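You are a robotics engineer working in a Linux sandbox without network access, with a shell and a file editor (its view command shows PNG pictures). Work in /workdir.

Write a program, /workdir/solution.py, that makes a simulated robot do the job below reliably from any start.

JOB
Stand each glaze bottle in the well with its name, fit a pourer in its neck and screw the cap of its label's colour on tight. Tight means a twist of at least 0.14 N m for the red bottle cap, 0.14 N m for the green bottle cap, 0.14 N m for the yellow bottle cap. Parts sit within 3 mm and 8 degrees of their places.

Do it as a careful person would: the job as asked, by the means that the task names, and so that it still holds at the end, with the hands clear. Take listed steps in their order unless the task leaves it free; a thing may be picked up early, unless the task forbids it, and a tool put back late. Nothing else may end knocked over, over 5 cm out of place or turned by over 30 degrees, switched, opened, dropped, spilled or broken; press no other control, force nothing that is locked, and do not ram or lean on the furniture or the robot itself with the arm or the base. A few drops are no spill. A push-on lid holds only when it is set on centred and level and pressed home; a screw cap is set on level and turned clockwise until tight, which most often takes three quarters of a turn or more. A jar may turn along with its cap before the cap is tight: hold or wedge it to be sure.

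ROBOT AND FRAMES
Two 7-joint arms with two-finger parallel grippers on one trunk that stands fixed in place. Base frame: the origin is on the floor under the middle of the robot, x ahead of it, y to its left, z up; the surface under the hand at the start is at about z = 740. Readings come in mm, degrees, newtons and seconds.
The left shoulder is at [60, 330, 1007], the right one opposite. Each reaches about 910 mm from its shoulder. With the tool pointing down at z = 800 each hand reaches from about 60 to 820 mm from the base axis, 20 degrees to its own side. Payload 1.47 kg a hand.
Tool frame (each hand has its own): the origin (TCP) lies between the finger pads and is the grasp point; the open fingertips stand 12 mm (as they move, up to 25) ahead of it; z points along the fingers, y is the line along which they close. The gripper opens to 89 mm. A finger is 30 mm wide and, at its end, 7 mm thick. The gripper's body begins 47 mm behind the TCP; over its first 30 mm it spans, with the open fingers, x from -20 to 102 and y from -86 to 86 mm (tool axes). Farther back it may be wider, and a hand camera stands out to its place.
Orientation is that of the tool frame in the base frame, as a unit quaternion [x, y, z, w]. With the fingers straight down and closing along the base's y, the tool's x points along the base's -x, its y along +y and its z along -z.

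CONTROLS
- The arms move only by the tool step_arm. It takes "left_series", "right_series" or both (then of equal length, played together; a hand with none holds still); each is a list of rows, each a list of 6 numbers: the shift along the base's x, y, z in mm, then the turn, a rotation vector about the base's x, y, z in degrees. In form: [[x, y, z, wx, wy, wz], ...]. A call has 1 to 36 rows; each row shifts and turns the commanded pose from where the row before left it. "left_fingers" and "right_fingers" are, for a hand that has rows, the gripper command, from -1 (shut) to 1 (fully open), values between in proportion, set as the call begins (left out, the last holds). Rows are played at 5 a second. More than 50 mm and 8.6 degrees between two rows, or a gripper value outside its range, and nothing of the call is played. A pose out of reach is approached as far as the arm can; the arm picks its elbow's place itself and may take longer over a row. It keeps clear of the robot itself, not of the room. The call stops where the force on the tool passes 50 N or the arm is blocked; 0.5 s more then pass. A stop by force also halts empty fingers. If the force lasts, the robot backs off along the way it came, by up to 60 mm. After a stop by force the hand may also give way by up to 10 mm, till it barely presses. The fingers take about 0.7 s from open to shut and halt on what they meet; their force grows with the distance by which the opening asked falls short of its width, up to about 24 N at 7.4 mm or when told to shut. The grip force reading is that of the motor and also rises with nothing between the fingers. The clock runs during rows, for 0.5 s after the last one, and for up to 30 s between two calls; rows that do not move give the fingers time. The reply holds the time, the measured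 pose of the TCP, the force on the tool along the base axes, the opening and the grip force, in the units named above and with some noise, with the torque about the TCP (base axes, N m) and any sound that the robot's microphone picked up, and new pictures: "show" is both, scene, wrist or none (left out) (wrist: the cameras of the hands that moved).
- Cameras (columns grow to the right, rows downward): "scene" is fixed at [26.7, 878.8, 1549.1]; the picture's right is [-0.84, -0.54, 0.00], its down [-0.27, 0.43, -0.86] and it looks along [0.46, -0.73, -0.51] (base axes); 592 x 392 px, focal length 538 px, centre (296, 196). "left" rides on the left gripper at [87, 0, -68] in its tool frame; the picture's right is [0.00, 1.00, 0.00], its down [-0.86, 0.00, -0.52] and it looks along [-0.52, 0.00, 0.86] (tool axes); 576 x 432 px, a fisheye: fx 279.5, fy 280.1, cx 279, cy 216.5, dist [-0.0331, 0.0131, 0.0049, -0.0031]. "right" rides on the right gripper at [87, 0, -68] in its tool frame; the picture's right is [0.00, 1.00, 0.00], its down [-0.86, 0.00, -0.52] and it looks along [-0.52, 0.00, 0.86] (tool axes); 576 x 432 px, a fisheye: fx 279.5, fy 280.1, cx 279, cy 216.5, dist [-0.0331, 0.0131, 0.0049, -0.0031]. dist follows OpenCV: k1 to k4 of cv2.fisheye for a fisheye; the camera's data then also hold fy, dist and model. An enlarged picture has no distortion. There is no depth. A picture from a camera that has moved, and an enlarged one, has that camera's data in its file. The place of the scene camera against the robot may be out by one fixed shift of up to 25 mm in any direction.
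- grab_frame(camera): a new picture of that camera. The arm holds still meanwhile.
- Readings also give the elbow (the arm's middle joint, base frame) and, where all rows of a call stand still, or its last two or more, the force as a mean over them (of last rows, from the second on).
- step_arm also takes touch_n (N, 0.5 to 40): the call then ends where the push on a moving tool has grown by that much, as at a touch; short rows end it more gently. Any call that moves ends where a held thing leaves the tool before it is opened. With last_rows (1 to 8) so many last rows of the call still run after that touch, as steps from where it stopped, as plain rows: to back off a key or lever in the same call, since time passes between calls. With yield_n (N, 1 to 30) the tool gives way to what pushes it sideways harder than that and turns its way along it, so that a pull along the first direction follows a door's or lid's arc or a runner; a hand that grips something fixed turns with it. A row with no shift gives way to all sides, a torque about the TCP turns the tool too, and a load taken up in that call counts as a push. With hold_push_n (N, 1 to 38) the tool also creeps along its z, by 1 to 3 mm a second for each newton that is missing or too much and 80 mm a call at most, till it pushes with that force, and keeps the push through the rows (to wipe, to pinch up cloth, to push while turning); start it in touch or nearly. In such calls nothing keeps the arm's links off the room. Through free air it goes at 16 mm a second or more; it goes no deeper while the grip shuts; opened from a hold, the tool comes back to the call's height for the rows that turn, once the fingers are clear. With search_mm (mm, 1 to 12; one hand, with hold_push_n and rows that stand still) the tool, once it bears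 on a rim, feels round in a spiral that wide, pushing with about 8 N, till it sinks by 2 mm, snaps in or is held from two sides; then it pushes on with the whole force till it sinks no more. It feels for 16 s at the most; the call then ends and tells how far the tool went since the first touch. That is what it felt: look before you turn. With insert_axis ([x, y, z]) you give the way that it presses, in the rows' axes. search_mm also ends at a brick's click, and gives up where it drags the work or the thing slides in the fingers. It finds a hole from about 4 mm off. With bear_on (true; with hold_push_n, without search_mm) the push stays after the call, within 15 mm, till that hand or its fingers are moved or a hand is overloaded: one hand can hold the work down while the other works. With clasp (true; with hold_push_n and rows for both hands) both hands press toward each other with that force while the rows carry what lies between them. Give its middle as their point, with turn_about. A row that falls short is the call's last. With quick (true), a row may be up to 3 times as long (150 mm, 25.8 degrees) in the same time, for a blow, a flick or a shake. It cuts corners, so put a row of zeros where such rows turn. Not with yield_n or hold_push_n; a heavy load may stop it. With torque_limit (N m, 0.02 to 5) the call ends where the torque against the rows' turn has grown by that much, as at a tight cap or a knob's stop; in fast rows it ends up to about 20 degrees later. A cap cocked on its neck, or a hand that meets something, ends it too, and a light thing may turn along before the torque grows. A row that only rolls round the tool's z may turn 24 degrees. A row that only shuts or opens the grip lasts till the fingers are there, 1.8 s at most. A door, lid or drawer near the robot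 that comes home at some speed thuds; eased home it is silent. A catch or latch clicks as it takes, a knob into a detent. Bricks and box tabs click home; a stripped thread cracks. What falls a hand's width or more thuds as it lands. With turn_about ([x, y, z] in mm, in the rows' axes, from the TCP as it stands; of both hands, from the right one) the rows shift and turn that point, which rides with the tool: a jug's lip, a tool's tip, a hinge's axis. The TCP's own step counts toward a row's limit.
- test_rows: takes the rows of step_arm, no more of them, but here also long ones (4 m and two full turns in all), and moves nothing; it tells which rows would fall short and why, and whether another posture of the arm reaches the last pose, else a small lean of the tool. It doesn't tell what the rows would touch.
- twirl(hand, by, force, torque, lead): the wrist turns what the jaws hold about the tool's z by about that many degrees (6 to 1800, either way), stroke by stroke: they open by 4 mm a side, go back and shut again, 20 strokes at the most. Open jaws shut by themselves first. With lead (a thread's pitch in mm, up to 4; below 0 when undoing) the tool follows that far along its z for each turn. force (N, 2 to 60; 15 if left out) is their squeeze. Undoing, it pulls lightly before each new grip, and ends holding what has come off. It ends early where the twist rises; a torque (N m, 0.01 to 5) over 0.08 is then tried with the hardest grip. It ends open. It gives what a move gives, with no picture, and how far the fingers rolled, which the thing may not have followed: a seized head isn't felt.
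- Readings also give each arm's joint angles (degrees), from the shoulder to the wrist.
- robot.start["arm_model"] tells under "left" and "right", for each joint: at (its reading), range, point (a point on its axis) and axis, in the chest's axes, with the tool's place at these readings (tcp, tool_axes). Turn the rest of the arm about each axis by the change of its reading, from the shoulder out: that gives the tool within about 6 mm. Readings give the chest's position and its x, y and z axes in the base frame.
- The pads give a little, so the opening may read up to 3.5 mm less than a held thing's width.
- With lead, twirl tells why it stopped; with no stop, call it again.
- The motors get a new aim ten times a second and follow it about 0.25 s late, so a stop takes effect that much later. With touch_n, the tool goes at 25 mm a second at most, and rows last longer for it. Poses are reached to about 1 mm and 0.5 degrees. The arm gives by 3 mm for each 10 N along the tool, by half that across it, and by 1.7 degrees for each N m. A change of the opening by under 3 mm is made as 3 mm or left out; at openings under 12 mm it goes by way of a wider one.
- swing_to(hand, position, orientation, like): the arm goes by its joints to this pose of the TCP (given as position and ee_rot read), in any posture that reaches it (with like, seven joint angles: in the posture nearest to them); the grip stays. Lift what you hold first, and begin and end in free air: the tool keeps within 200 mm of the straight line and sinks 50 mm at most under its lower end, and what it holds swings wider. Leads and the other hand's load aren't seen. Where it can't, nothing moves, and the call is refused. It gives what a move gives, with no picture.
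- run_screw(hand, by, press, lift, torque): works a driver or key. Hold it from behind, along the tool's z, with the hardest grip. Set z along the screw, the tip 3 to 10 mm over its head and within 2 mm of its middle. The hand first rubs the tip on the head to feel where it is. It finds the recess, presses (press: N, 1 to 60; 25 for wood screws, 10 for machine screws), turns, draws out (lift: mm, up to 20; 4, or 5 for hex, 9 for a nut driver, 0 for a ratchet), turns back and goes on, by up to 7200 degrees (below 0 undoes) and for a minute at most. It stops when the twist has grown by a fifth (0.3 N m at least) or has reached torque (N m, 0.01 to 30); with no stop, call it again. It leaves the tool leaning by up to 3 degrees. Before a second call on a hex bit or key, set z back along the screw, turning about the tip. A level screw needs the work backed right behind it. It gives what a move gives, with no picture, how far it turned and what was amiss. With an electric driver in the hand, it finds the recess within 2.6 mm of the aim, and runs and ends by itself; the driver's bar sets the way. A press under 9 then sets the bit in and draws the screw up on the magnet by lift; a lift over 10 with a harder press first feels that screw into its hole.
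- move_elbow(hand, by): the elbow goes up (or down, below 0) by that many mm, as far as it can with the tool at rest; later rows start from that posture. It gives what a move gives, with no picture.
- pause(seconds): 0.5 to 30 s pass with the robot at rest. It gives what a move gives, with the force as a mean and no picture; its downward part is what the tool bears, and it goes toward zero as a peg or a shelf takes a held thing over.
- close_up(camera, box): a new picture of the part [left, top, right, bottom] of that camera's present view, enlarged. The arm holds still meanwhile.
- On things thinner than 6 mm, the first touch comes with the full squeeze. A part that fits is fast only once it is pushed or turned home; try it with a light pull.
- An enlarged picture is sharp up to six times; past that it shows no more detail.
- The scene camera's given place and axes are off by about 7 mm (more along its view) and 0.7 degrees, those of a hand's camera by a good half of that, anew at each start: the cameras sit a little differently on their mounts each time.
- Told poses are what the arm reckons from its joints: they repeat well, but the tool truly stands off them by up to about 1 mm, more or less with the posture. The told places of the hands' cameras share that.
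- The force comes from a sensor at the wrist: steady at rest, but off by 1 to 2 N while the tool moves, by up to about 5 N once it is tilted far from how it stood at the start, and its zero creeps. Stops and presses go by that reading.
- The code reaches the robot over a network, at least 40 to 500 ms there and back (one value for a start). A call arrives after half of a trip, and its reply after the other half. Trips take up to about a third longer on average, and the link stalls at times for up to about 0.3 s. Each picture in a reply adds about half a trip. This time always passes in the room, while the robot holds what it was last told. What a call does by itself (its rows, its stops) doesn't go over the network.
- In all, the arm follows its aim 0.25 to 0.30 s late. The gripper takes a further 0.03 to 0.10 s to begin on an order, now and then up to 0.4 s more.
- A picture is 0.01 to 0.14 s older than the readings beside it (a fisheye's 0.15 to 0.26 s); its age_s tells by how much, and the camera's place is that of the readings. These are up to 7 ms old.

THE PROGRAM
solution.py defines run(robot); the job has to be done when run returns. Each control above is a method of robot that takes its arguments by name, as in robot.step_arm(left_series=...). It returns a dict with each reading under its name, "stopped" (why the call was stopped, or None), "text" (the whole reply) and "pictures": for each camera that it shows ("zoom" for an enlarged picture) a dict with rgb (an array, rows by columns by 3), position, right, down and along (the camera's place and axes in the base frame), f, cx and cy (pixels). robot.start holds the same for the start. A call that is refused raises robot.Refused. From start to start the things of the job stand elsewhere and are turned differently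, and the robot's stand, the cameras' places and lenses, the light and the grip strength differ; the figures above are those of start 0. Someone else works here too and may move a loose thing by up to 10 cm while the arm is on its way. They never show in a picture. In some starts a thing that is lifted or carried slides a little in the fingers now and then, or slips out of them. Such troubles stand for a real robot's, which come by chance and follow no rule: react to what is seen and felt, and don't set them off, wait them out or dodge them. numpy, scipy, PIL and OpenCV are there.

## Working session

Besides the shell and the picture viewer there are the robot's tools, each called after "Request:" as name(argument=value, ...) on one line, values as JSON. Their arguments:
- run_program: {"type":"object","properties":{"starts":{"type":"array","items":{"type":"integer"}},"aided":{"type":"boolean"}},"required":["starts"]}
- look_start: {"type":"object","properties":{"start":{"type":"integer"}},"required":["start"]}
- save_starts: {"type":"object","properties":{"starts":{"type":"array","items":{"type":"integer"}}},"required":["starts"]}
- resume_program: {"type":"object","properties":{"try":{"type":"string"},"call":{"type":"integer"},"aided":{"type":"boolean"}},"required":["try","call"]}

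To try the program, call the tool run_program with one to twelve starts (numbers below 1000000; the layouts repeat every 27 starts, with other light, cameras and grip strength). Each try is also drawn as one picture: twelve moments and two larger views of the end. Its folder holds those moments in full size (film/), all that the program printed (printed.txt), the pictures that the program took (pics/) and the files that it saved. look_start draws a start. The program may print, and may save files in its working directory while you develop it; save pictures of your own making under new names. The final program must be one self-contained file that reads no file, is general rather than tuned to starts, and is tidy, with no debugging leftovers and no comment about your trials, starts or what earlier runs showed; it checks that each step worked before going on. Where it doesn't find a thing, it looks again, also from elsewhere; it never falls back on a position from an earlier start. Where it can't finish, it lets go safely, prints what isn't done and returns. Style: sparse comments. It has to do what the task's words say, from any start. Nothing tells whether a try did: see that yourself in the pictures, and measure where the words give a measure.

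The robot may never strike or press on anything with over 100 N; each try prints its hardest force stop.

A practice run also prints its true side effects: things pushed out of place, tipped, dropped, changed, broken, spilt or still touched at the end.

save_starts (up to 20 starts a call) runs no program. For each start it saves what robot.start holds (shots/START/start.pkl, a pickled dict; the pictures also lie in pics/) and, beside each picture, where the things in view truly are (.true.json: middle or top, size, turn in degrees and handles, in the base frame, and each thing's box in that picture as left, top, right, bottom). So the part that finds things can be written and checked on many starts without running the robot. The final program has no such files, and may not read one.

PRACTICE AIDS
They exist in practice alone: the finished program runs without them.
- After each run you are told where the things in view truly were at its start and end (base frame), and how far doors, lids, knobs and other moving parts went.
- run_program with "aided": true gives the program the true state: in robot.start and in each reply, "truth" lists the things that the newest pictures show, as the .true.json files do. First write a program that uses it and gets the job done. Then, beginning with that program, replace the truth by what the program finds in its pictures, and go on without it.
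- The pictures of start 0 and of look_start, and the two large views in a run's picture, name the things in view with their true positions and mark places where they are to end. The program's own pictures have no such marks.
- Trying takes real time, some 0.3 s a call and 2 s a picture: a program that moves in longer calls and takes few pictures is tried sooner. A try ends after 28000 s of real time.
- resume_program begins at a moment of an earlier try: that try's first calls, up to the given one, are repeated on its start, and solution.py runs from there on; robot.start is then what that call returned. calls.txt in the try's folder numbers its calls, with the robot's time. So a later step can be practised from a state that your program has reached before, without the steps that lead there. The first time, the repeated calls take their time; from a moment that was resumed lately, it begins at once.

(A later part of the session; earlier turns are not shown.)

```bash
cd /workdir && ls && wc -l src/*.py && cat build.sh dev.py && cat src/10_geometry.py src/20_view.py
```

```text
__pycache__
base.py
build.sh
dev.py
lib.py
pics
runs
shots
solution.py
src
start0
t1.py
t2.py
t3.py
t4.py
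t5.py
t6.py
t7.py
t8.py
t9.py
tmp
tools.py
  196 src/10_geometry.py
   79 src/20_view.py
  159 src/30_fit.py
  126 src/40_parts.py
  208 src/50_hand.py
   22 src/90_main.py
  790 total
#!/bin/sh
cd /workdir; cat src/*.py > solution.py; [ "$1" = final ] || cat dev.py >> solution.py; python3 -m py_compile solution.py


import pickle, time
class Recorder:
    def __init__(s, robot):
        s._r = robot; s.start = robot.start; s.Refused = robot.Refused; s.last = robot.start; s.log = []; s.n = 0
        s.trace = open('trace.txt', 'w')
    def __getattr__(s, name):
        def call(**k):
            try: r = getattr(s._r, name)(**k)
            except s.Refused as e:
                print('REFUSED', name, k, e, file=s.trace); raise
            s.n += 1
            if 'left_position' in r:
                s.last = r; h = k.get('hand') or ('left' if 'left_series' in k else 'right' if 'right_series' in k else s.h); s.h = h
                o = {a: b for a, b in k.items() if a not in ('hand', 'position', 'orientation', 'like', 'seconds') and 'series' not in a}
                extra = r['text'].split('clock:')[0].strip().replace('\n', ' / ') + ' '.join(l for l in r['text'].split('chest axes')[-1].split('\n')[1:])
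                extra += ' '.join(l for l in r['text'].split('clock:')[-1].split('\n') if 'sound' in l)
                print(s.n, name, h[0], o, r['clock'], r[h + '_position'], 'F', r.get(h + '_wrist_force'), 'M', r[h + '_moment'], 'w', r[h + '_width'], 'q', np.round(r[h + '_joint angles']).astype(int).tolist(), extra, file=s.trace, flush=True)
            if r.get('pictures'):
                pics = {a: dict(p, rgb=None, call=s.n) for a, p in r['pictures'].items()}
                s.log.append((name, k.get('camera'), dict(s.last, pictures=pics, truth=r.get('truth'))))
                print(s.n, name, k, file=s.trace)
            return r
        return call
    h = 'right'
def note(*a):
    print('   #', *a, file=REC.trace, flush=True)
_run = run
def run(robot):
    global REC
    np.set_printoptions(precision=2, suppress=True, linewidth=200)
    REC = Recorder(robot)
    try: _run(REC)
    finally: pickle.dump(dict(log=REC.log, start=robot.start, keep=KEEP), open('log.pkl', 'wb'))
KEEP = {}
"""Stand the glaze bottles in their wells, fit the pourers and screw the caps on."""
import itertools
from dataclasses import dataclass, field

import cv2
import numpy as np
from scipy import ndimage
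from scipy.spatial.transform import Rotation

# Lengths in mm, angles in degrees; a pose is a 4 x 4 matrix in the base frame.
TABLE = 740.0
UP = np.array([0.0, 0.0, 1.0])
COLOURS = ("red", "green", "yellow")
FLAVOUR = {"red": "cherry", "green": "apple", "yellow": "chilli"}
RACK_HALF, RACK_HEIGHT = (50.0, 125.0), 46.0
WELL_HALF, WELL_DEPTH, WELL_PLACES = 23.6, 40.0, (80.0, 0.0, -80.0)
LEAFLET_HALF = 210.0


# ---------------------------------------------------------------- geometry

def pose(position=(0, 0, 0), rotation=np.eye(3)):
    matrix = np.eye(4)
    matrix[:3, :3], matrix[:3, 3] = rotation, position
    return matrix


def turn(x=0.0, y=0.0, z=0.0):
    return Rotation.from_rotvec([x, y, z], degrees=True).as_matrix()


def rotvec(rotation):
    return Rotation.from_matrix(rotation).as_rotvec(degrees=True)


def nudge(step):
    return pose(step[:3], turn(*step[3:]))


def shifted(matrix, by):
    return pose(by) @ matrix


def place(matrix, points):
    return np.asarray(points) @ matrix[:3, :3].T + matrix[:3, 3]


def local(matrix, points):
    return (np.asarray(points) - matrix[:3, 3]) @ matrix[:3, :3]


def length(vectors):
    return np.linalg.norm(vectors, axis=-1)


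def unit(vectors):
    return vectors / (length(vectors)[..., None] + 1e-12)


def wrap(angle, period=360.0):
    return (angle + period / 2) % period - period / 2


def bearing(vector):
    return np.degrees(np.arctan2(vector[..., 1], vector[..., 0]))


def lean(matrix):
    return np.degrees(np.arccos(np.clip(matrix[2, 2], -1, 1)))


def pointing(heading, tilt=0.0):
    """Fingers down, camera toward the heading, fingertips then swung that way by the tilt."""
    return turn(z=heading) @ turn(x=180) @ turn(y=tilt)


@dataclass
class Solid:
    """A prism on its frame's z axis: a rectangle of half sizes x, y, widened by a radius."""
    frame: np.ndarray
    x: float
    y: float
    radius: float
    bottom: float
    top: float

    def distance(self, points):
        p = local(self.frame, points)
        side = self._outside(np.abs(p[..., 0]) - self.x, np.abs(p[..., 1]) - self.y) - self.radius
        return self._outside(side, np.maximum(self.bottom - p[..., 2], p[..., 2] - self.top))

    @staticmethod
    def _outside(a, b):
        return np.hypot(np.maximum(a, 0), np.maximum(b, 0)) + np.minimum(np.maximum(a, b), 0)


def distance(solids, points):
    nearest = np.full(np.shape(points)[:-1], 1e3)
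    for solid in solids:
        nearest = np.minimum(nearest, solid.distance(points))
    return nearest


def balls(xs, ys, zs, radius):
    return [(*centre, radius) for centre in itertools.product(xs, ys, zs)]


def fingertip(width):
    """How far the fingertips stand ahead of the TCP at this opening."""
    return np.sqrt(55.0 ** 2 - (width / 2 - 9) ** 2) - 30.0


def hand_balls(width):
    """The gripper and wrist as balls (x, y, z, radius) in the tool frame."""
    a, tip = width / 2, fingertip(width)
    both = np.array([-1.0, 1.0])
    return np.array(
        balls((-12, -6, 0, 6, 12), both * (a + 3.5), tip - np.array([3.5, 10, 19, 29, 39]), 3.7)
        + balls((-4, 4), both * (a + 9), tip - np.array([15, 25, 35]), 6)
        + balls((-8, 8), both * (a + 11), [tip - 47], 8)
        + balls((-7, 7), both * (a + 20), [tip - 55], 8)
        + balls((-7, 7), both * (a + 29), [tip - 63], 8)
        + balls([0], both * (48 + 0.36 * width), [-41 - 0.32 * width], 9)
        + balls([0], both * (48 + 0.2 * width), [-58 - 0.25 * width], 9)
        + balls((-8, 15), (-37, -12, 12, 37), [-65], 17)
        + balls((-10, 13), (-32, -11, 11, 32), [-90], 22)
        + balls((-13, 13), (-27, 0, 27), (-115, -140), 25)
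        + balls([-47], (-9, 9), (-95, -113), 16)
        + balls([0], both * 46, [-170], 12)
        + balls([0], [0], (-172, -205, -245, -280), 44)
        + [(90, 0, -86, 22), (60, 0, -110, 12)])


class Linkage:
    """Kinematics and rough shape of one arm."""

    def __init__(self, start, name):
        model = start["arm_model"][name]
        chest = pose(start["chest position"], np.transpose(start["chest axes"]))
        self.rest = np.array(model["at"])
        self.limits = np.array(model["range"]) + (6, -6)
        self.points = place(chest, model["point"])
        self.axes = unit(np.array(model["axis"]) @ chest[:3, :3].T)
        self.tool = chest @ pose(model["tcp"], turn(*rotvec(np.transpose(model["tool_axes"]))))
        self.shoulder = self.points[0]
        self.sense = np.sign(self.axes[0, 2])

    def chain(self, joints):
        """Points and axes of all joints, and the tool pose, for rows of joint angles."""
        frame = np.tile(np.eye(4), (len(joints), 1, 1))
        points, axes = [], []
        for point, axis, angle in zip(self.points, self.axes, (joints - self.rest).T):
            points.append(frame[:, :3, :3] @ point + frame[:, :3, 3])
            axes.append(frame[:, :3, :3] @ axis)
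            step = np.tile(np.eye(4), (len(joints), 1, 1))
            step[:, :3, :3] = Rotation.from_rotvec(np.outer(angle, axis), degrees=True).as_matrix()
            step[:, :3, 3] = point - step[:, :3, :3] @ point
            frame = frame @ step
        return np.stack(points, 1), np.stack(axes, 1), frame @ self.tool

    def solve(self, goals, swivel=0.0):
        """Elbow-up joint angles for the tool poses, and which of them are reached."""
        goals = np.asarray(goals)
        azimuth = bearing(goals[:, :3, 3] - 200 * goals[:, :3, 2] - self.shoulder)
        joints = np.tile([0.0, 15.0, swivel, 105.0, 0.0, 55.0, 0.0], (len(goals), 1))
        joints[:, 0] = self.sense * azimuth - 0.7 * swivel
        joints[:, 6] = self.sense * wrap(azimuth - bearing(goals[:, :3, 1]) - 90)
        for count in range(30):
            points, axes, tool = self.chain(joints)
            miss = np.c_[(goals - tool)[:, :3, 3] / 5,
                         rotvec(goals[:, :3, :3] @ tool[:, :3, :3].transpose(0, 2, 1))]
            sweep = np.cross(axes, tool[:, None, :3, 3] - points) * np.pi / 180 / 5
            jacobian = np.concatenate([sweep, axes], 2)
            pull = np.array([0, 0, 1, 0, 0.1, 0, 0]) * 0.05 * 0.7 ** count
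            normal = jacobian @ jacobian.transpose(0, 2, 1) + np.diag(pull + 0.004)
            drive = (jacobian @ miss[..., None])[..., 0] + pull * (np.eye(7)[2] * swivel - joints)
            step = np.linalg.solve(normal, drive[..., None])[..., 0]
            step *= 25 / np.maximum(np.abs(step).max(1, keepdims=True), 25)
            joints = np.clip(joints + step, *self.limits.T)
        stretch = length(points[:, 4] - self.shoulder)
        return joints, (length(miss) < 0.2) & (stretch < 642) & (stretch > 230)

    def shape(self, joints, hand):
        """Centres of the arm's and the hand's balls for rows of joint angles, and their radii."""
        points, axes, tool = self.chain(joints)
        shoulder, elbow, wrist = points[:, 0], points[:, 3], points[:, 4]
        forearm = axes[:, 4] * np.sum((elbow - wrist) * axes[:, 4], 1, keepdims=True)
        inner, outer, flank = self.sense * axes[:, 1], -self.sense * axes[:, 3], self.sense * axes[:, 5]
        arm = [(shoulder + 80 * inner, 54), (elbow, 54), (elbow + 65 * outer, 50),
               (wrist + 0.92 * forearm + 10 * outer, 56), (wrist + 0.76 * forearm, 48),
               (wrist + 0.6 * forearm, 46), (wrist + 0.45 * forearm - 20 * flank, 44),
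               (wrist + 0.3 * forearm - 60 * flank, 40), (wrist + 0.15 * forearm - 75 * flank, 42),
               (wrist - 72 * flank, 48), (wrist, 48), (wrist + 45 * flank, 48)]
        held = hand[:, :3] @ tool[:, :3, :3].transpose(0, 2, 1) + tool[:, None, :3, 3]
        centres = np.concatenate([np.stack([centre for centre, _ in arm], 1), held], 1)
        return centres, np.r_[[radius for _, radius in arm], hand[:, 3]]


# ---------------------------------------------------------------- pictures

# An edge's cue: the mix of red, green and blue that is higher on its inner side.
BRIGHT = np.array([1.0, 1.0, 1.0]) / 3
WARM = np.array([0.6, 0.3, -1.0])
HUE = {"red": np.array([0.8, -1.0, 0.0]), "green": np.array([-1.0, 1.0, -0.1]),
       "yellow": np.array([0.4, 0.5, -1.0])}


class View:
    """A hand camera's picture; its place is the tool's pose times the camera's mount."""

    def __init__(self, picture, tool, mount, width=89.0):
        self.rgb = cv2.GaussianBlur(picture["rgb"].astype(np.float32), (0, 0), 0.6)
        self.focal = np.array([picture["f"], picture.get("fy", picture["f"])])
        self.centre = np.array([picture["cx"], picture["cy"]]) - 0.5
        self.lens = picture["dist"] if picture.get("model") == "fisheye" else None
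        self.tool, self.frame, self.width = tool, tool @ mount, width

    @property
    def eye(self):
        return self.frame[:3, 3]

    def pixels(self, seen):
        if self.lens is None:
            return self.centre + self.focal * seen[..., :2] / np.maximum(seen[..., 2:], 1.0)
        angle = np.arctan2(length(seen[..., :2]), seen[..., 2])
        radius = angle * np.polyval(np.r_[self.lens[::-1], 1], np.minimum(angle, 1.3) ** 2)
        return self.centre + self.focal * unit(seen[..., :2]) * radius[..., None]

    def colours_at(self, pixels):
        flat = pixels.reshape(-1, pixels.shape[-2], 2).astype(np.float32)
        colours = cv2.remap(self.rgb, flat, None, cv2.INTER_LINEAR, borderMode=cv2.BORDER_REPLICATE)
        return colours.reshape(*pixels.shape[:-1], 3)

    def colours(self, points):
        return self.colours_at(self.pixels(local(self.frame, points)))

    def shows(self, points):
        """Which points lie in the picture and are not behind the gripper."""
        seen = local(self.frame, points)
        pixels = self.pixels(seen)
        inside = np.all((pixels > 2) & (pixels < np.array(self.rgb.shape[1::-1]) - 3), -1)
        inside &= unit(seen)[..., 2] > 0.52
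        eye, far = local(self.tool, self.eye), local(self.tool, points)
        tip, a = fingertip(self.width), self.width / 2
        for x in (15.5, 0.0, -15.5):
            share = (x - eye[0]) / np.minimum(far[..., 0] - eye[0], -1e-6)
            crossing = eye + share[..., None] * (far - eye)
            y, z = np.abs(crossing[..., 1]), crossing[..., 2]
            finger = (y > a - 0.5) & (y < a + 10 + 0.6 * (tip - z)) & (z < tip + 1.5)
            inside &= ~((share < 1) & (finger | (z < -44)))
        return inside


def tint(colours):
    """Log brightness, red over green and green over blue."""
    r, g, b = np.moveaxis(np.log(np.asarray(colours) + 4.0), -1, 0)
    return np.stack([(r + g) / 2, r - g, g - b], -1)


def blueness(tints):
    return tints @ (1.0, -0.5, -1.0)


def mesh(low, high, step, z):
    x, y = np.meshgrid(np.arange(low[0], high[0], step), np.arange(low[1], high[1], step), indexing="ij")
    return np.dstack([x, y, np.full_like(x, z)])


def camera_pose(picture):
    axes = np.c_[picture["right"], picture["down"], picture["along"]]
    return pose(picture["position"], turn(*rotvec(axes)))


def tool_pose(reading, name):
    return pose(reading[name + "_position"], Rotation.from_quat(reading[name + "_ee_rot"]).as_matrix())
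```

```bash
cd /workdir && cat src/30_fit.py src/40_parts.py
```

```text
# ---------------------------------------------------------------- fitting outlines to pictures
# An outline is an array of edge samples: point, direction along, direction outward, cue.

def edge_samples(points, along, outward, cue):
    return np.stack(np.broadcast_arrays(points, along, outward, cue), 1).astype(float)


def line(start, end, outward, cue, step=3.0):
    start, end = np.array(start, float), np.array(end, float)
    count = max(2, int(length(end - start) / step))
    shares = (np.arange(count) + 0.5) / count
    return edge_samples(start + np.outer(shares, end - start), unit(end - start), outward, cue)


def rectangle(centre, u, v, cue, step=3.0):
    centre, u, v = np.array([centre, u, v], float)
    return np.concatenate([line(centre + a - b, centre + a + b, unit(a), cue, step)
                           for a, b in ((u, v), (-u, v), (v, u), (-v, u))])


def spokes(count):
    angles = (np.arange(count) + 0.5) * 2 * np.pi / count
    return np.c_[np.cos(angles), np.sin(angles), np.zeros(count)]


def circle(radius, z, cue, count=40):
    outward = spokes(count)
    return edge_samples(radius * outward + z * UP, np.cross(UP, outward), outward, cue)


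def trace(view, frame, edges, reach):
    """Looks across each edge sample for the picture's edge, up to `reach` mm to either side."""
    seen = local(view.frame, place(frame, edges[:, 0]))
    rotation = view.frame[:3, :3].T @ frame[:3, :3]
    pixels = view.pixels(seen)
    along, outward = (unit(view.pixels(seen + 0.1 * edges[:, k] @ rotation.T) - pixels) for k in (1, 2))
    normal = along[:, ::-1] * (1, -1)
    normal *= np.where(np.sum(normal * outward, 1, keepdims=True) < 0, -1, 1)
    scale = view.focal[0] / np.median(length(seen))
    span = int(reach * scale) + 3
    steps = np.arange(-span, span + 1.0)
    probes = pixels[:, None] + steps[:, None] * normal[:, None]
    colours = sum(view.colours_at(probes + side * along[:, None]) for side in (-1.5, 0, 1.5)) / 3
    profile = np.sum(colours * edges[:, None, 3], -1) / (colours.max(2).mean(1, keepdims=True) + 20)
    slope = -ndimage.gaussian_filter1d(profile, 1.0, order=1, mode="nearest")
    best = 1 + np.argmax((slope * (1 - 0.5 * (steps / span) ** 2))[:, 1:-1], 1)
    before, peak, after = (slope[np.arange(len(edges)), best + k] for k in (-1, 0, 1))
    offset = steps[best] + np.clip((after - before) / (4 * peak - 2 * before - 2 * after + 1e-9), -1, 1)
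    return pixels + offset[:, None] * normal, normal / scale, peak > 0.02


def fit(views, outline, arrange, slack, reaches):
    """Adjusts a state till the outline lies on the pictures' edges.

    arrange(state) gives the thing's pose and may move the views; slack tells how far each
    number may be off. Returns the pose and the share of the outline that was found.
    """
    def misses(state):
        frame = arrange(state)
        return np.concatenate([np.sum((view.pixels(local(view.frame, place(frame, points))) - at) * normal, 1)
                               for view, points, at, normal, _ in traces])

    slack = np.array(slack, float)
    state = np.zeros(len(slack))
    for reach in reaches:
        frame, traces = arrange(state), []
        for view in views:
            edges = outline(local(frame, view.eye))
            edges = edges[view.shows(place(frame, edges[:, 0]))]
            if len(edges) >= 8:
                traces.append((view, edges[:, 0], *trace(view, frame, edges, reach)))
        if not traces:
            return frame, 0.0
        found = np.concatenate([entry[-1] for entry in traces])
        miss = misses(state)
        jacobian = np.array([misses(state + 0.01 * axis) - miss for axis in np.eye(len(slack))]).T / 0.01
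        step = np.zeros(len(slack))
        for spread in (1.0, 0.5, 0.3, 0.2, 0.2):
            weight = 3.0 * found / (1 + ((miss + jacobian @ step) / (spread * reach + 0.1)) ** 2) ** 2
            step = -np.linalg.solve((jacobian.T * weight) @ jacobian + np.diag(slack ** -2),
                                    jacobian.T @ (weight * miss) + state / slack ** 2)
        state = state + step
    share = np.mean(found & (np.abs(misses(state)) < 0.5 * reaches[-1]))
    return arrange(state), share


def facing(edges, eye):
    """Which edge samples have the eye on their outer side."""
    return np.sum((eye - edges[:, 0]) * edges[:, 2], 1) > 0


def rack_outline(eye):
    border = rectangle((0, 0, 0), (RACK_HALF[0], 0, 0), (0, RACK_HALF[1], 0), WARM, 6)
    wells = [rectangle((0, y, 0), (WELL_HALF, 0, 0), (0, WELL_HALF, 0), -BRIGHT) for y in WELL_PLACES]
    return np.concatenate([border[~facing(border, eye)], *wells])


def table_tint(view):
    points = mesh(view.eye[:2] - 250, view.eye[:2] + 250, 6.0, TABLE)
    tints = tint(view.colours(points))[view.shows(points)]
    plain = (np.abs(tints[:, 1] - 0.13) < 0.11) & (np.abs(tints[:, 2] - 0.22) < 0.2) & (tints[:, 0] > 3.6)
    return np.median(tints[plain], 0) if plain.sum() > 50 else np.array([4.7, 0.12, 0.21])


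def find_rack(view):
    """The pose of the middle of the rack's top, and how well it matches."""
    step = 4.0
    points = mesh((200, -700), (950, 600), step, TABLE + RACK_HEIGHT)
    light, red, yellow = np.moveaxis(tint(view.colours(points)) - table_tint(view), -1, 0)
    wood = (yellow > 0.35) & (red > 0.05) & (red < 0.55) & (light > -0.25)
    wood = np.where(view.shows(points), wood, 0.3).astype(np.float32)
    window = mesh((-160, -160), (161, 161), step, 0.0)
    best = (0.0, np.eye(4))
    for yaw in range(-30, 31, 5):
        x, y, _ = np.moveaxis(np.abs(window @ turn(z=yaw)), -1, 0)
        top = (x < RACK_HALF[0]) & (y < RACK_HALF[1])
        wells = top & (x < WELL_HALF) & (np.abs(wrap(y, WELL_PLACES[0])) < WELL_HALF)
        around = (x < RACK_HALF[0] + 20) & (y < RACK_HALF[1] + 20) & ~top
        top &= ~wells
        kernel = top / top.sum() - 0.6 * wells / wells.sum() - 0.4 * around / around.sum()
        score = cv2.filter2D(wood, -1, kernel.astype(np.float32))
        if score.max() > best[0]:
            best = (score.max(), pose(points[np.unravel_index(score.argmax(), score.shape)], turn(z=yaw)))
    return fit([view], rack_outline, lambda state: best[1] @ nudge(state), (9, 9, 5, 0.3, 0.3, 3), (7, 4, 2.5))


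def find_wall(view, rack):
    """How far to the rack's right the brown table meets the green wall; None if not seen."""
    step, band = 2.0, 20
    strip = mesh((-200, -750), (300, -200), step, -RACK_HEIGHT)
    points = place(rack, strip)
    shown = view.shows(points)
    redness = np.clip(tint(view.colours(points))[..., 1] - table_tint(view)[1], -0.2, 0.05)
    profile = (redness * shown).sum(0) / np.maximum(shown.sum(0), 1)
    rise = np.convolve(profile, np.r_[np.ones(band), -np.ones(band)] / band, "same")
    rise *= ndimage.minimum_filter1d(shown.sum(0), 2 * band, mode="constant") > 30
    return -strip[0, rise.argmax(), 1] if rise.max() > 0.06 else None


def find_leaflet(views, rack):
    """The pose of the middle of the leaflet's lower front edge; None if not seen."""
    step = 3.0
    points = place(rack, mesh((100, -380), (460, 380), step, -RACK_HEIGHT))
    shown = np.array([view.shows(points) for view in views])
    white = np.array([blueness(tint(view.colours(points)) - table_tint(view)) > 0.25 for view in views])
    white = (((white & shown).sum(0) + 0.05) / (shown.sum(0) + 0.1)).astype(np.float32)
    window = mesh((-90, -246), (91, 247), step, 0.0)
    best = (0.4, None)
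    for yaw in np.arange(-15, 15.1, 1.0):
        x, y, _ = np.moveaxis(window @ turn(z=yaw), -1, 0)
        sheet = (x > 0) & (x < 12) & (np.abs(y) < LEAFLET_HALF)
        around = (x > -12) & (x < 12) & (np.abs(y) < LEAFLET_HALF + 25) & ~sheet
        score = cv2.filter2D(white, -1, (sheet / sheet.sum() - around / around.sum()).astype(np.float32))
        if score.max() > best[0]:
            best = (score.max(), pose(points[np.unravel_index(score.argmax(), score.shape)],
                                      rack[:3, :3] @ turn(z=yaw)))
    return best[1]


# ---------------------------------------------------------------- the parts
# A part's frame is at the middle of its foot, with z toward its top.

def flanks(radius, bottom, top, cue, eye):
    """The two lines along which a cylinder's side turns out of sight."""
    spread = np.degrees(np.arccos(min(radius / length(eye[:2]), 1.0)))
    sides = [turn(z=bearing(eye) + sign * spread)[:, 0] for sign in (-1, 1)]
    edges = np.concatenate([line(radius * s + bottom * UP, radius * s + top * UP, s, cue, 2) for s in sides])
    return edges if length(eye[:2]) > radius + 0.2 * abs(eye[2]) else edges[:0]


def bottle_outline(colour, eye):
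    hue = HUE[colour]
    shoulder = rectangle((0, 0, 97), (22.8, 0, 0), (0, 22.8, 0), BODY_CUE[colour])
    parts = [circle(9.0, 128, -BRIGHT, 60), shoulder[~facing(shoulder, eye)]]
    for normal in np.r_[np.eye(3)[:2], -np.eye(3)[:2]]:
        face, across = 23.2 * normal, 19.0 * np.cross(UP, normal)
        if unit(eye - face - 70 * UP) @ normal > 0.15:
            parts.append(rectangle(face + 60.3 * UP, across, 15.8 * UP, (-0.3, 0.3, 0.8), 2.5))
            band = rectangle(face + 84.5 * UP, across, 8.5 * UP, hue, 2.5)
            parts.append(band[band[:, 2, 2] > -0.5])
    return np.concatenate(parts)


def pourer_outline(colour, eye):
    return np.concatenate([circle(2.75, 24, -BRIGHT, 30), circle(11.9, 11, BRIGHT, 60)])


def cap_outline(colour, eye):
    top, foot = circle(16.8, 34.4, HUE[colour], 60), circle(16.9, 0, HUE[colour], 60)
    return np.concatenate([top[~facing(top, eye)], foot[facing(foot, eye)],
                           flanks(16.9, 0, 34, HUE[colour], eye)])


BODY_CUE = {"red": np.array([0.2, -0.8, 0.0]), "green": WARM, "yellow": HUE["red"]}


@dataclass(frozen=True)
class Kind:
    name: str
    outline: object
    prisms: tuple

    @property
    def height(self):
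        return self.prisms[-1][-1]


BOTTLE = Kind("bottle", bottle_outline,
              ((21, 21, 2, 0, 98), (0, 0, 19, 98, 107), (0, 0, 15, 107, 113), (0, 0, 12, 113, 128)))
POURER = Kind("pourer", pourer_outline, ((0, 0, 8.5, 0, 8), (0, 0, 12, 8, 11), (0, 0, 6, 11, 24)))
CAP = Kind("cap", cap_outline, ((0, 0, 17, 0, 35),))


@dataclass(eq=False)
class Part:
    kind: Kind
    colour: str
    frame: np.ndarray

    @property
    def middle(self):
        return place(self.frame, self.kind.height / 2 * UP)

    def solids(self):
        return [Solid(self.frame, *prism) for prism in self.kind.prisms]

    def outline(self, eye):
        """The edges that the part itself does not hide from the eye."""
        edges = self.kind.outline(self.colour, eye)
        sight = edges[:, :1] + unit(eye - edges[:, :1]) * np.arange(3, 60, 2.0)[:, None]
        own = [Solid(np.eye(4), *prism) for prism in self.kind.prisms]
        return edges[distance(own, sight).min(1) > -0.4]

    def fit_upright(self, view, reach=4.0):
        """Refines where the part stands; returns the share of its outline that was found."""
        start, square = self.frame, self.kind is BOTTLE
        self.frame, share = fit([view], self.outline, lambda state: start @ nudge(state),
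                                (reach, reach, 0.1, 0.01, 0.01, 10 if square else 0.01),
                                (reach, 0.6 * reach, 1.5, 1.2, 1.2))
        return share


def ring_means(image, inner, outer, step, sectors=1):
    """The image's mean over each sector of a ring around every pixel."""
    count = int(np.ceil(outer / step))
    offsets = mesh((-count, -count), (count + 1, count + 1), 1.0, 0.0) * step
    ring = (length(offsets) >= inner) & (length(offsets) <= outer)
    sector = (bearing(offsets) % 360 * sectors / 360).astype(int)
    masks = [(ring & (sector == k)).astype(np.float32) for k in range(sectors)]
    return np.array([cv2.filter2D(image.astype(np.float32), -1, mask / mask.sum()) for mask in masks])


def hue_masks(tints):
    _, red, yellow = np.moveaxis(tints, -1, 0)
    return {"red": (red > 0.45) & (yellow < 0.2), "green": (red < -0.3) & (yellow > 0.15),
            "yellow": (yellow > 1.15) & (np.abs(red - 0.1) < 0.17)}


def sightings(view, kind, centre, radius):
    """Upright parts of this kind that the view seems to show near the centre, the likeliest first."""
    step = 1.5
    level = TABLE + (13 if kind is POURER else kind.height)
    points = mesh(centre[:2] - radius - 25, centre[:2] + radius + 25, step, level)
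    tints = tint(view.colours(points)) - table_tint(view)
    blue = blueness(tints)
    if kind is CAP:
        scores = {colour: ring_means(mask, 0, 14, step)[0] - ring_means(mask, 19, 24, step)[0] - 0.45
                  for colour, mask in hue_masks(tints).items()}
    elif kind is POURER:
        around = np.sort(ring_means(blue, 17, 22, step, 6), 0)
        dye = ring_means(np.abs(tints[..., 1] + 0.08), 0, 10, step)[0]
        scores = {None: ring_means(blue, 3, 10.5, step)[0] - np.maximum(around[-1], -0.6) - dye - 0.12}
    else:
        rim = ring_means(blue - 1.5 * np.maximum(tints[..., 1], -0.17), 9.7, 11.6, step, 6).min(0)
        bore = ring_means(blue + 2 * np.abs(tints[..., 1] + 0.2), 0, 7.5, step)[0]
        scores = {None: np.minimum(rim - bore - 0.25, rim + 0.1)}
    shown = view.shows(points) & (length(points[..., :2] - centre[:2]) < radius)
    found = []
    for colour, score in scores.items():
        peaks = (score > 0) & (score == ndimage.maximum_filter(score, 21)) & shown
        found += [(value, Part(kind, colour, pose((*point[:2], TABLE))))
                  for value, point in zip(score[peaks], points[peaks])]
    return [(v, part) for v, part in sorted(found, key=lambda entry: -entry[0])]
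```

```bash
cd /workdir && cat src/50_hand.py src/90_main.py && cat lib.py tools.py t9.py
```

```text
# ---------------------------------------------------------------- the room and the hands

class Setback(Exception):
    """A step did not work; it may be tried again."""


@dataclass
class Room:
    rack: np.ndarray = None
    wall: float = None
    leaflet: np.ndarray = None
    parts: list = field(default_factory=list)

    def solids(self, without=()):
        solids = [Solid(pose((700, 0, TABLE)), 520, 1500, 0, -100, 0)]
        if self.rack is not None:
            solids.append(Solid(self.rack, *RACK_HALF, 0, -RACK_HEIGHT, 0))
            solids.append(Solid(self.rack, 12, RACK_HALF[1] + 26, 0, -RACK_HEIGHT, 6 - RACK_HEIGHT))
        if self.wall is not None:
            # Wall, pier, sill, window and its handle: x from, x to, how far out of the wall, z from, z to.
            for near, far, out, low, high in ((-900, 600, 0, -100, 250), (-15, 600, 0, 0, 1200),
                                              (-900, 35, 40, 205, 255), (-900, 0, -72, 0, 1200),
                                              (-510, -440, -25, 535, 700)):
                middle = pose(((near + far) / 2, out - self.wall - 200, 0))
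                solids.append(Solid(self.rack @ middle, (far - near) / 2, 200, 0, low, high))
        if self.leaflet is not None:
            solids.append(Solid(self.leaflet @ pose(rotation=turn(y=30)) @ pose((40, 0, 0)), 42, 211, 0, -60, 306))
            solids.append(Solid(self.leaflet @ pose((160, 0, 0)), 35, 211, 0, 0, 200))
            solids.append(Solid(self.leaflet @ pose((400, 0, 0)), 200, 1500, 0, 0, 1200))
        for part in self.parts:
            if part not in without:
                solids += part.solids()
        return solids


class Hand:
    """One arm with its gripper and camera."""

    def __init__(self, robot, name, room):
        self.robot, self.name, self.room = robot, name, room
        self.reading = robot.start
        self.linkage = Linkage(robot.start, name)
        self.aim = self.tool
        picture = robot.start["pictures"][name]
        self.mount = np.linalg.inv(self.tool) @ camera_pose(picture)
        self.first_view = View(picture, self.tool, self.mount)
        self.steady = False
        self.load = np.zeros((0, 4))
        self.other = None

    def read(self, key):
        return np.array(self.reading[f"{self.name}_{key}"])

    @property
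    def tool(self):
        return tool_pose(self.reading, self.name)

    @property
    def width(self):
        return float(self.read("width"))

    def outward(self, point):
        return bearing(np.asarray(point)[:2] - self.linkage.shoulder[:2])

    def call(self, control, **arguments):
        self.reading = getattr(self.robot, control)(**arguments)
        self.steady = control == "pause"
        if self.reading["stopped"]:
            self.aim = self.tool
        return self.reading["stopped"]

    def settle(self):
        if not self.steady:
            self.call("pause", seconds=0.5)

    def look(self, point, radius):
        """An enlarged picture of what lies within the radius around the point."""
        self.settle()
        seen = local(self.tool @ self.mount, point)
        size = np.array(self.first_view.rgb.shape[1::-1])
        half = int(np.clip(self.first_view.focal[0] * np.arctan(radius / length(seen)), 48, 170))
        middle = np.clip(self.first_view.pixels(seen), half, size - half).astype(int)
        reply = self.robot.close_up(camera=self.name, box=np.r_[middle - half, middle + half].tolist())
        return View(reply["pictures"]["zoom"], self.tool, self.mount, self.width)

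    def rows(self, rows, **options):
        return self.call("step_arm", **{self.name + "_series": np.asarray(rows).tolist()}, **options)

    def move(self, goal, step=20.0, **options):
        """Goes straight to the pose; returns why it stopped, if it did."""
        change = np.r_[(goal - self.aim)[:3, 3], rotvec(goal[:3, :3] @ self.aim[:3, :3].T)]
        count = int(np.clip(np.ceil(max(length(change[:3]) / step, length(change[3:]) / 6)), 1, 36))
        self.aim = goal
        return self.rows([change / count] * count, **options)

    def grip(self, width):
        self.rows(np.zeros((2, 6)), **{self.name + "_fingers": float(np.clip(width / 44.5 - 1, -1, 1))})

    def clearance(self, joints, shape, solids):
        centres, radii = self.linkage.shape(joints, shape)
        return distance(solids, centres) - radii, centres

    def other_arm(self):
        centres, radii = self.other.linkage.shape(self.other.read("joint angles")[None], np.array(
            balls([0], [0], (-60, -200), 105)))
        return [Solid(pose(centre), 0, 0, radius, -radius, radius) for centre, radius in zip(centres[0], radii)]

    def route_margin(self, stops, solids):
        """By how much a way through these postures keeps more room than it should."""
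        path = np.concatenate([np.linspace(a, b, 6 + int(np.abs(b - a)[:6].max() + abs(b - a)[6] / 6))
                               for a, b in zip(stops, stops[1:])])
        gaps, centres = self.clearance(path, np.r_[hand_balls(self.width), self.load], solids)
        wanted = np.minimum(*(gaps[end] - 2 + 0.1 * length(centres - centres[end]) for end in (0, -1)))
        return np.min(gaps - np.minimum(wanted, 22.0))

    def raised(self, joints, height):
        """A posture with the tool lifted to the height, drawn in as far as reach demands."""
        tool = self.linkage.chain(joints[None])[2][0]
        inward = unit((self.linkage.shoulder - tool[:3, 3]) * (1, 1, 0))
        lift = max(height - tool[2, 3], 0) * UP
        postures, reached = self.linkage.solve([shifted(tool, lift + by * inward) for by in range(0, 330, 30)])
        return postures[reached.argmax()]

    def travel(self, goal, joints=None, without=()):
        """Swings through free air to the pose, by way of higher postures where things are in the way."""
        if joints is None:
            (joints,), (reached,) = self.linkage.solve([goal])
            if not reached:
                raise Setback(f"the {self.name} hand cannot reach {goal[:3, 3].round()}")
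        now, solids = self.read("joint angles"), self.room.solids(without) + self.other_arm()
        best, margin = [], self.route_margin([now, joints], solids)
        for height in np.arange(min(self.tool[2, 3], goal[2, 3]) + 40, 1260, 50):
            if margin >= 0:
                break
            first, last = self.raised(now, height), self.raised(joints, height)
            middle = self.linkage.solve([self.rest_pose(25, height)])[0][0]
            for by in ([first], [last], [first, last], [middle], [first, middle, last]):
                room = self.route_margin([now, *by, joints], solids) if margin < 0 else margin
                if room > margin:
                    best, margin = by, room
        if margin < -6:
            raise Setback(f"the {self.name} hand has no free way to {goal[:3, 3].round()}")
        for posture in best:
            self.swing(self.linkage.chain(posture[None])[2][0], posture)
        self.swing(goal, joints)

    def swing(self, goal, joints):
        stopped = self.call("swing_to", hand=self.name, position=goal[:3, 3].tolist(), like=joints.tolist(),
                            orientation=Rotation.from_matrix(goal[:3, :3]).as_quat().tolist())
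        if stopped:
            raise Setback(stopped)
        self.aim = goal

    def rest_pose(self, inward=5, height=1080.0):
        heading = self.linkage.sense * inward
        position = self.linkage.shoulder * (1, 1, 0) + turn(z=heading) @ (300, 0, height)
        return pose(position, pointing(heading))

    def rest(self):
        goal = self.rest_pose()
        if length((goal - self.tool)[:3, 3]) > 10:
            self.travel(goal)

    def overlook(self, point, height):
        """Holds the camera that high over the point, looking about straight down."""
        away = length(point[:2] - self.linkage.shoulder[:2])
        heading = self.outward(point)
        goals = []
        for short, aside, tilt in itertools.product((0, 50, 100, 160, 220), (0, 5, 10, 16, 24), (31, 45)):
            rotation = pointing(heading + self.linkage.sense * aside, tilt)
            eye = self.linkage.shoulder * (1, 1, 0) + (away - short) * unit(rotation[:, 0] * (1, 1, 0))
            goals.append(pose(eye + (TABLE + height) * UP - rotation @ self.mount[:3, 3], rotation))
        self.travel(*self.first_free(goals))

    def first_free(self, goals, without=()):
        joints, reached = self.linkage.solve(goals)
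        shape = np.r_[hand_balls(self.width), self.load]
        gaps = self.clearance(joints, shape, self.room.solids(without) + self.other_arm())[0].min(1)
        free = reached & (gaps > 15)
        if not free.any():
            raise Setback(f"the {self.name} hand has no room at {goals[0][:3, 3].round()}")
        return goals[free.argmax()], joints[free.argmax()]

    def calibrate(self):
        """Finds the camera's true mount, and the rack as this arm reckons it, from views of the rack."""
        middle = self.room.rack[:3, 3]
        heading = self.outward(middle)
        away = min(length((middle - self.linkage.shoulder)[:2]), 660)
        views = []
        for roll, tilt, short in ((-125, 0, 0), (0, 12, 0), (125, 0, 0), (0, 42, 40)):
            position = self.linkage.shoulder * (1, 1, 0) + turn(z=heading) @ (away - short, 0, TABLE + 205)
            self.travel(pose(position, pointing(heading - self.linkage.sense * roll, tilt)))
            views.append(self.look(middle, 140))
        mount = self.mount

        def arrange(state):
            self.mount = mount @ nudge(state[:6])
            for view in views:
                view.frame = view.tool @ self.mount
            return self.room.rack @ nudge(state[6:])

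        self.rack, share = fit(views, rack_outline, arrange, (5, 5, 5, 0.6, 0.6, 0.6, 9, 9, 0.3, 0.1, 0.1, 1),
                               (10, 8, 5, 3, 2, 1.5, 1.5))
        if share < 0.5:
            self.mount = mount
            raise Setback(f"the {self.name} camera does not see the rack well")


def run(robot):
    room = Room()
    left, right = hands = [Hand(robot, name, room) for name in ("left", "right")]
    left.other, right.other = right, left
    rack, share = find_rack(right.first_view)
    room.wall = find_wall(right.first_view, rack)
    room.rack = pose((*rack[:2, 3], TABLE + RACK_HEIGHT), turn(z=bearing(rack[:3, 0])))
    left.rest()
    right.rest()
    for hand, spots in ((left, ((-60, 200), (180, 220))), (right, ((-80, -40), (180, -20), (220, -280), (-50, -280)))):
        m = hand.mount
        hand.calibrate()
        KEEP[hand.name] = (hand.mount, hand.rack)
        d = np.linalg.inv(m) @ hand.mount
        print(hand.name, hand.mount[:3, 3], rotvec(d[:3, :3]), hand.rack[:3, 3], rotvec(hand.rack[:3, :3]))
        for spot in spots:
            point = place(room.rack, (*spot, -RACK_HEIGHT))
            hand.overlook(point, 470)
            hand.look(point, 290)
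        hand.rest()
from tools import *
import glob
exec(''.join(open(f).read() for f in sorted(glob.glob('/workdir/src/[0-8]*.py'))))
np.set_printoptions(precision=2,suppress=True,linewidth=170)
def mkview(p,r=None,h=None,mount=None):
    r=r or p['reading']; h=h or p['cam']; T=tool_pose(r,h)
    return View(p,T,np.linalg.inv(T)@camera_pose(p) if mount is None else mount,r[h+'_width'])
def overlay(v,frame,outline,im=None,col=(0,255,255)):
    im=np.clip(v.rgb,0,255).astype(np.uint8) if im is None else im
    E=outline(local(frame,v.eye)); P=place(frame,E[:,0]); m=v.shows(P)
    for u,k in zip(v.pixels(local(v.frame,P)),m): cv2.circle(im,(int(round(u[0])),int(round(u[1]))),1,col if k else (255,0,255),-1)
    return im
def getrun(run):
    D=pickle.load(open(f'/workdir/runs/{run}/log.pkl','rb')); P=[]
    for n,c,r in D['log']:
        for a,p in r['pictures'].items():
            P.append(dict(p,reading=r,cam=c,file=sorted((f for f in glob.glob(f'/workdir/runs/{run}/pics/*.png') if '/000_' not in f),key=lambda f:int(f.split('/')[-1].split('_')[0]))[len(P)]))
    D['pics']=P; return D
def rgb(p):
    if p['rgb'] is None: p['rgb']=cv2.imread(p['file'])[...,::-1].copy()
    return p
SURV=['008_start0','008_start22']+[f'009_start{s}' for s in (1,4,7,9,12,16,20,23)]
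import pickle, json, numpy as np, cv2
def load(s): return pickle.load(open(f'/workdir/shots/{s}/start.pkl','rb'))
def truth(s):
    out={}
    for c in ('scene','left','right'):
        for t in json.load(open(f'/workdir/shots/{s}/pics/000_{c}.true.json'))['things']:
            out[(t['name'],tuple(t.get('centre',[])))]=t
    return list(out.values())
def save(name,rgb): cv2.imwrite('/workdir/tmp/'+name,np.ascontiguousarray(rgb[...,::-1]) if rgb.ndim==3 else rgb)
def grid(ims,n):
    h=max(i.shape[0] for i in ims); w=max(i.shape[1] for i in ims)
    r=(len(ims)+n-1)//n
    G=np.zeros((r*h,n*w,3),np.uint8)
    for k,i in enumerate(ims):
        if i.ndim==2: i=np.dstack([i]*3)
        G[k//n*h:k//n*h+i.shape[0],k%n*w:k%n*w+i.shape[1]]=i
    return G
def pics(run):
    L=pickle.load(open(f'/workdir/runs/{run}/log.pkl','rb'))
    return [dict(p,reading=r,cam=c) for n,c,r in L for p in r['pictures'].values()]
from base import proj
def ray(c,uv):
    uv=np.asarray(uv,float)
    x=(uv[...,0]-c['cx'])/c['f']; y=(uv[...,1]-c['cy'])/c.get('fy',c['f'])
    if c.get('model')=='fisheye':
        d=np.hypot(x,y)+1e-12; t=d.copy(); k=c['dist']
        for i in range(8): t=d/(1+k[0]*t**2+k[1]*t**4+k[2]*t**6+k[3]*t**8)
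        q=np.stack([x/d*np.sin(t),y/d*np.sin(t),np.cos(t)],-1)
    else:
        q=np.stack([x,y,np.ones_like(x)],-1); q/=np.linalg.norm(q,axis=-1,keepdims=True)
    return q@np.array([c['right'],c['down'],c['along']])
def hit(c,uv,val,ax=2):
    d=ray(c,uv); return c['position']+d*((val-c['position'][ax])/d[...,ax])[...,None]
def tri(obs):
    A=np.zeros((3,3));b=np.zeros(3)
    for c,uv in obs:
        d=ray(c,uv);M=np.eye(3)-np.outer(d,d);A+=M;b+=M@c['position']
    return np.linalg.solve(A,b)
def ortho(c,z,x0=200,x1=1100,y0=-700,y1=500,s=2.):
    X,Y=np.meshgrid(np.arange(x1,x0,-s),np.arange(y1,y0,-s),indexing='ij')
    uv=proj(c,np.dstack([X,Y,np.full_like(X,z)])).astype(np.float32)
    return cv2.remap(c['rgb'],uv[...,0],uv[...,1],cv2.INTER_LINEAR)
from lib import *
import time
for run in SURV:
    D=getrun(run); s=int(run.split('start')[1]); T=truth(s)
    V=[]
    for i,p in enumerate(D['pics']):
        if i in (4,5,10,11,12,13): V.append(mkview(rgb(p),mount=shifted(D['keep'][p['cam']][0],(0,0,2))))
    rack=D['keep']['right'][1]; t0=time.time()
    L=find_leaflet(V,rack); print(run,'leaflet',place(L,(96.5,0,0)).round(),bearing(L[:3,0]).round(),[find_wall(v,rack) for v in V[4:]])
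    for kind in (BOTTLE,POURER,CAP):
        TT=[t for t in T if t['name'].endswith(kind.name)]; hits=[[] for t in TT]; fp=[]
        for v in V:
            for sc,p in sightings(v,kind,v.eye,280 if kind is not BOTTLE else 230):
                d=[length(p.middle[:2]-t['centre'][:2]) for t in TT]
                if min(d)<12: hits[np.argmin(d)].append(f'{sc:.2f}/{min(d):.0f}')
                else:
                    l=local(L,p.middle)
                    if not (l[0]>0 and abs(l[1])<210): fp.append(f'{sc:.2f}@{local(rack,p.middle)[:2].round().astype(int)}')
        print('  ',kind.name,' | '.join(' '.join(h) for h in hits),'  FP',*fp)
print(time.time()-t0)
```

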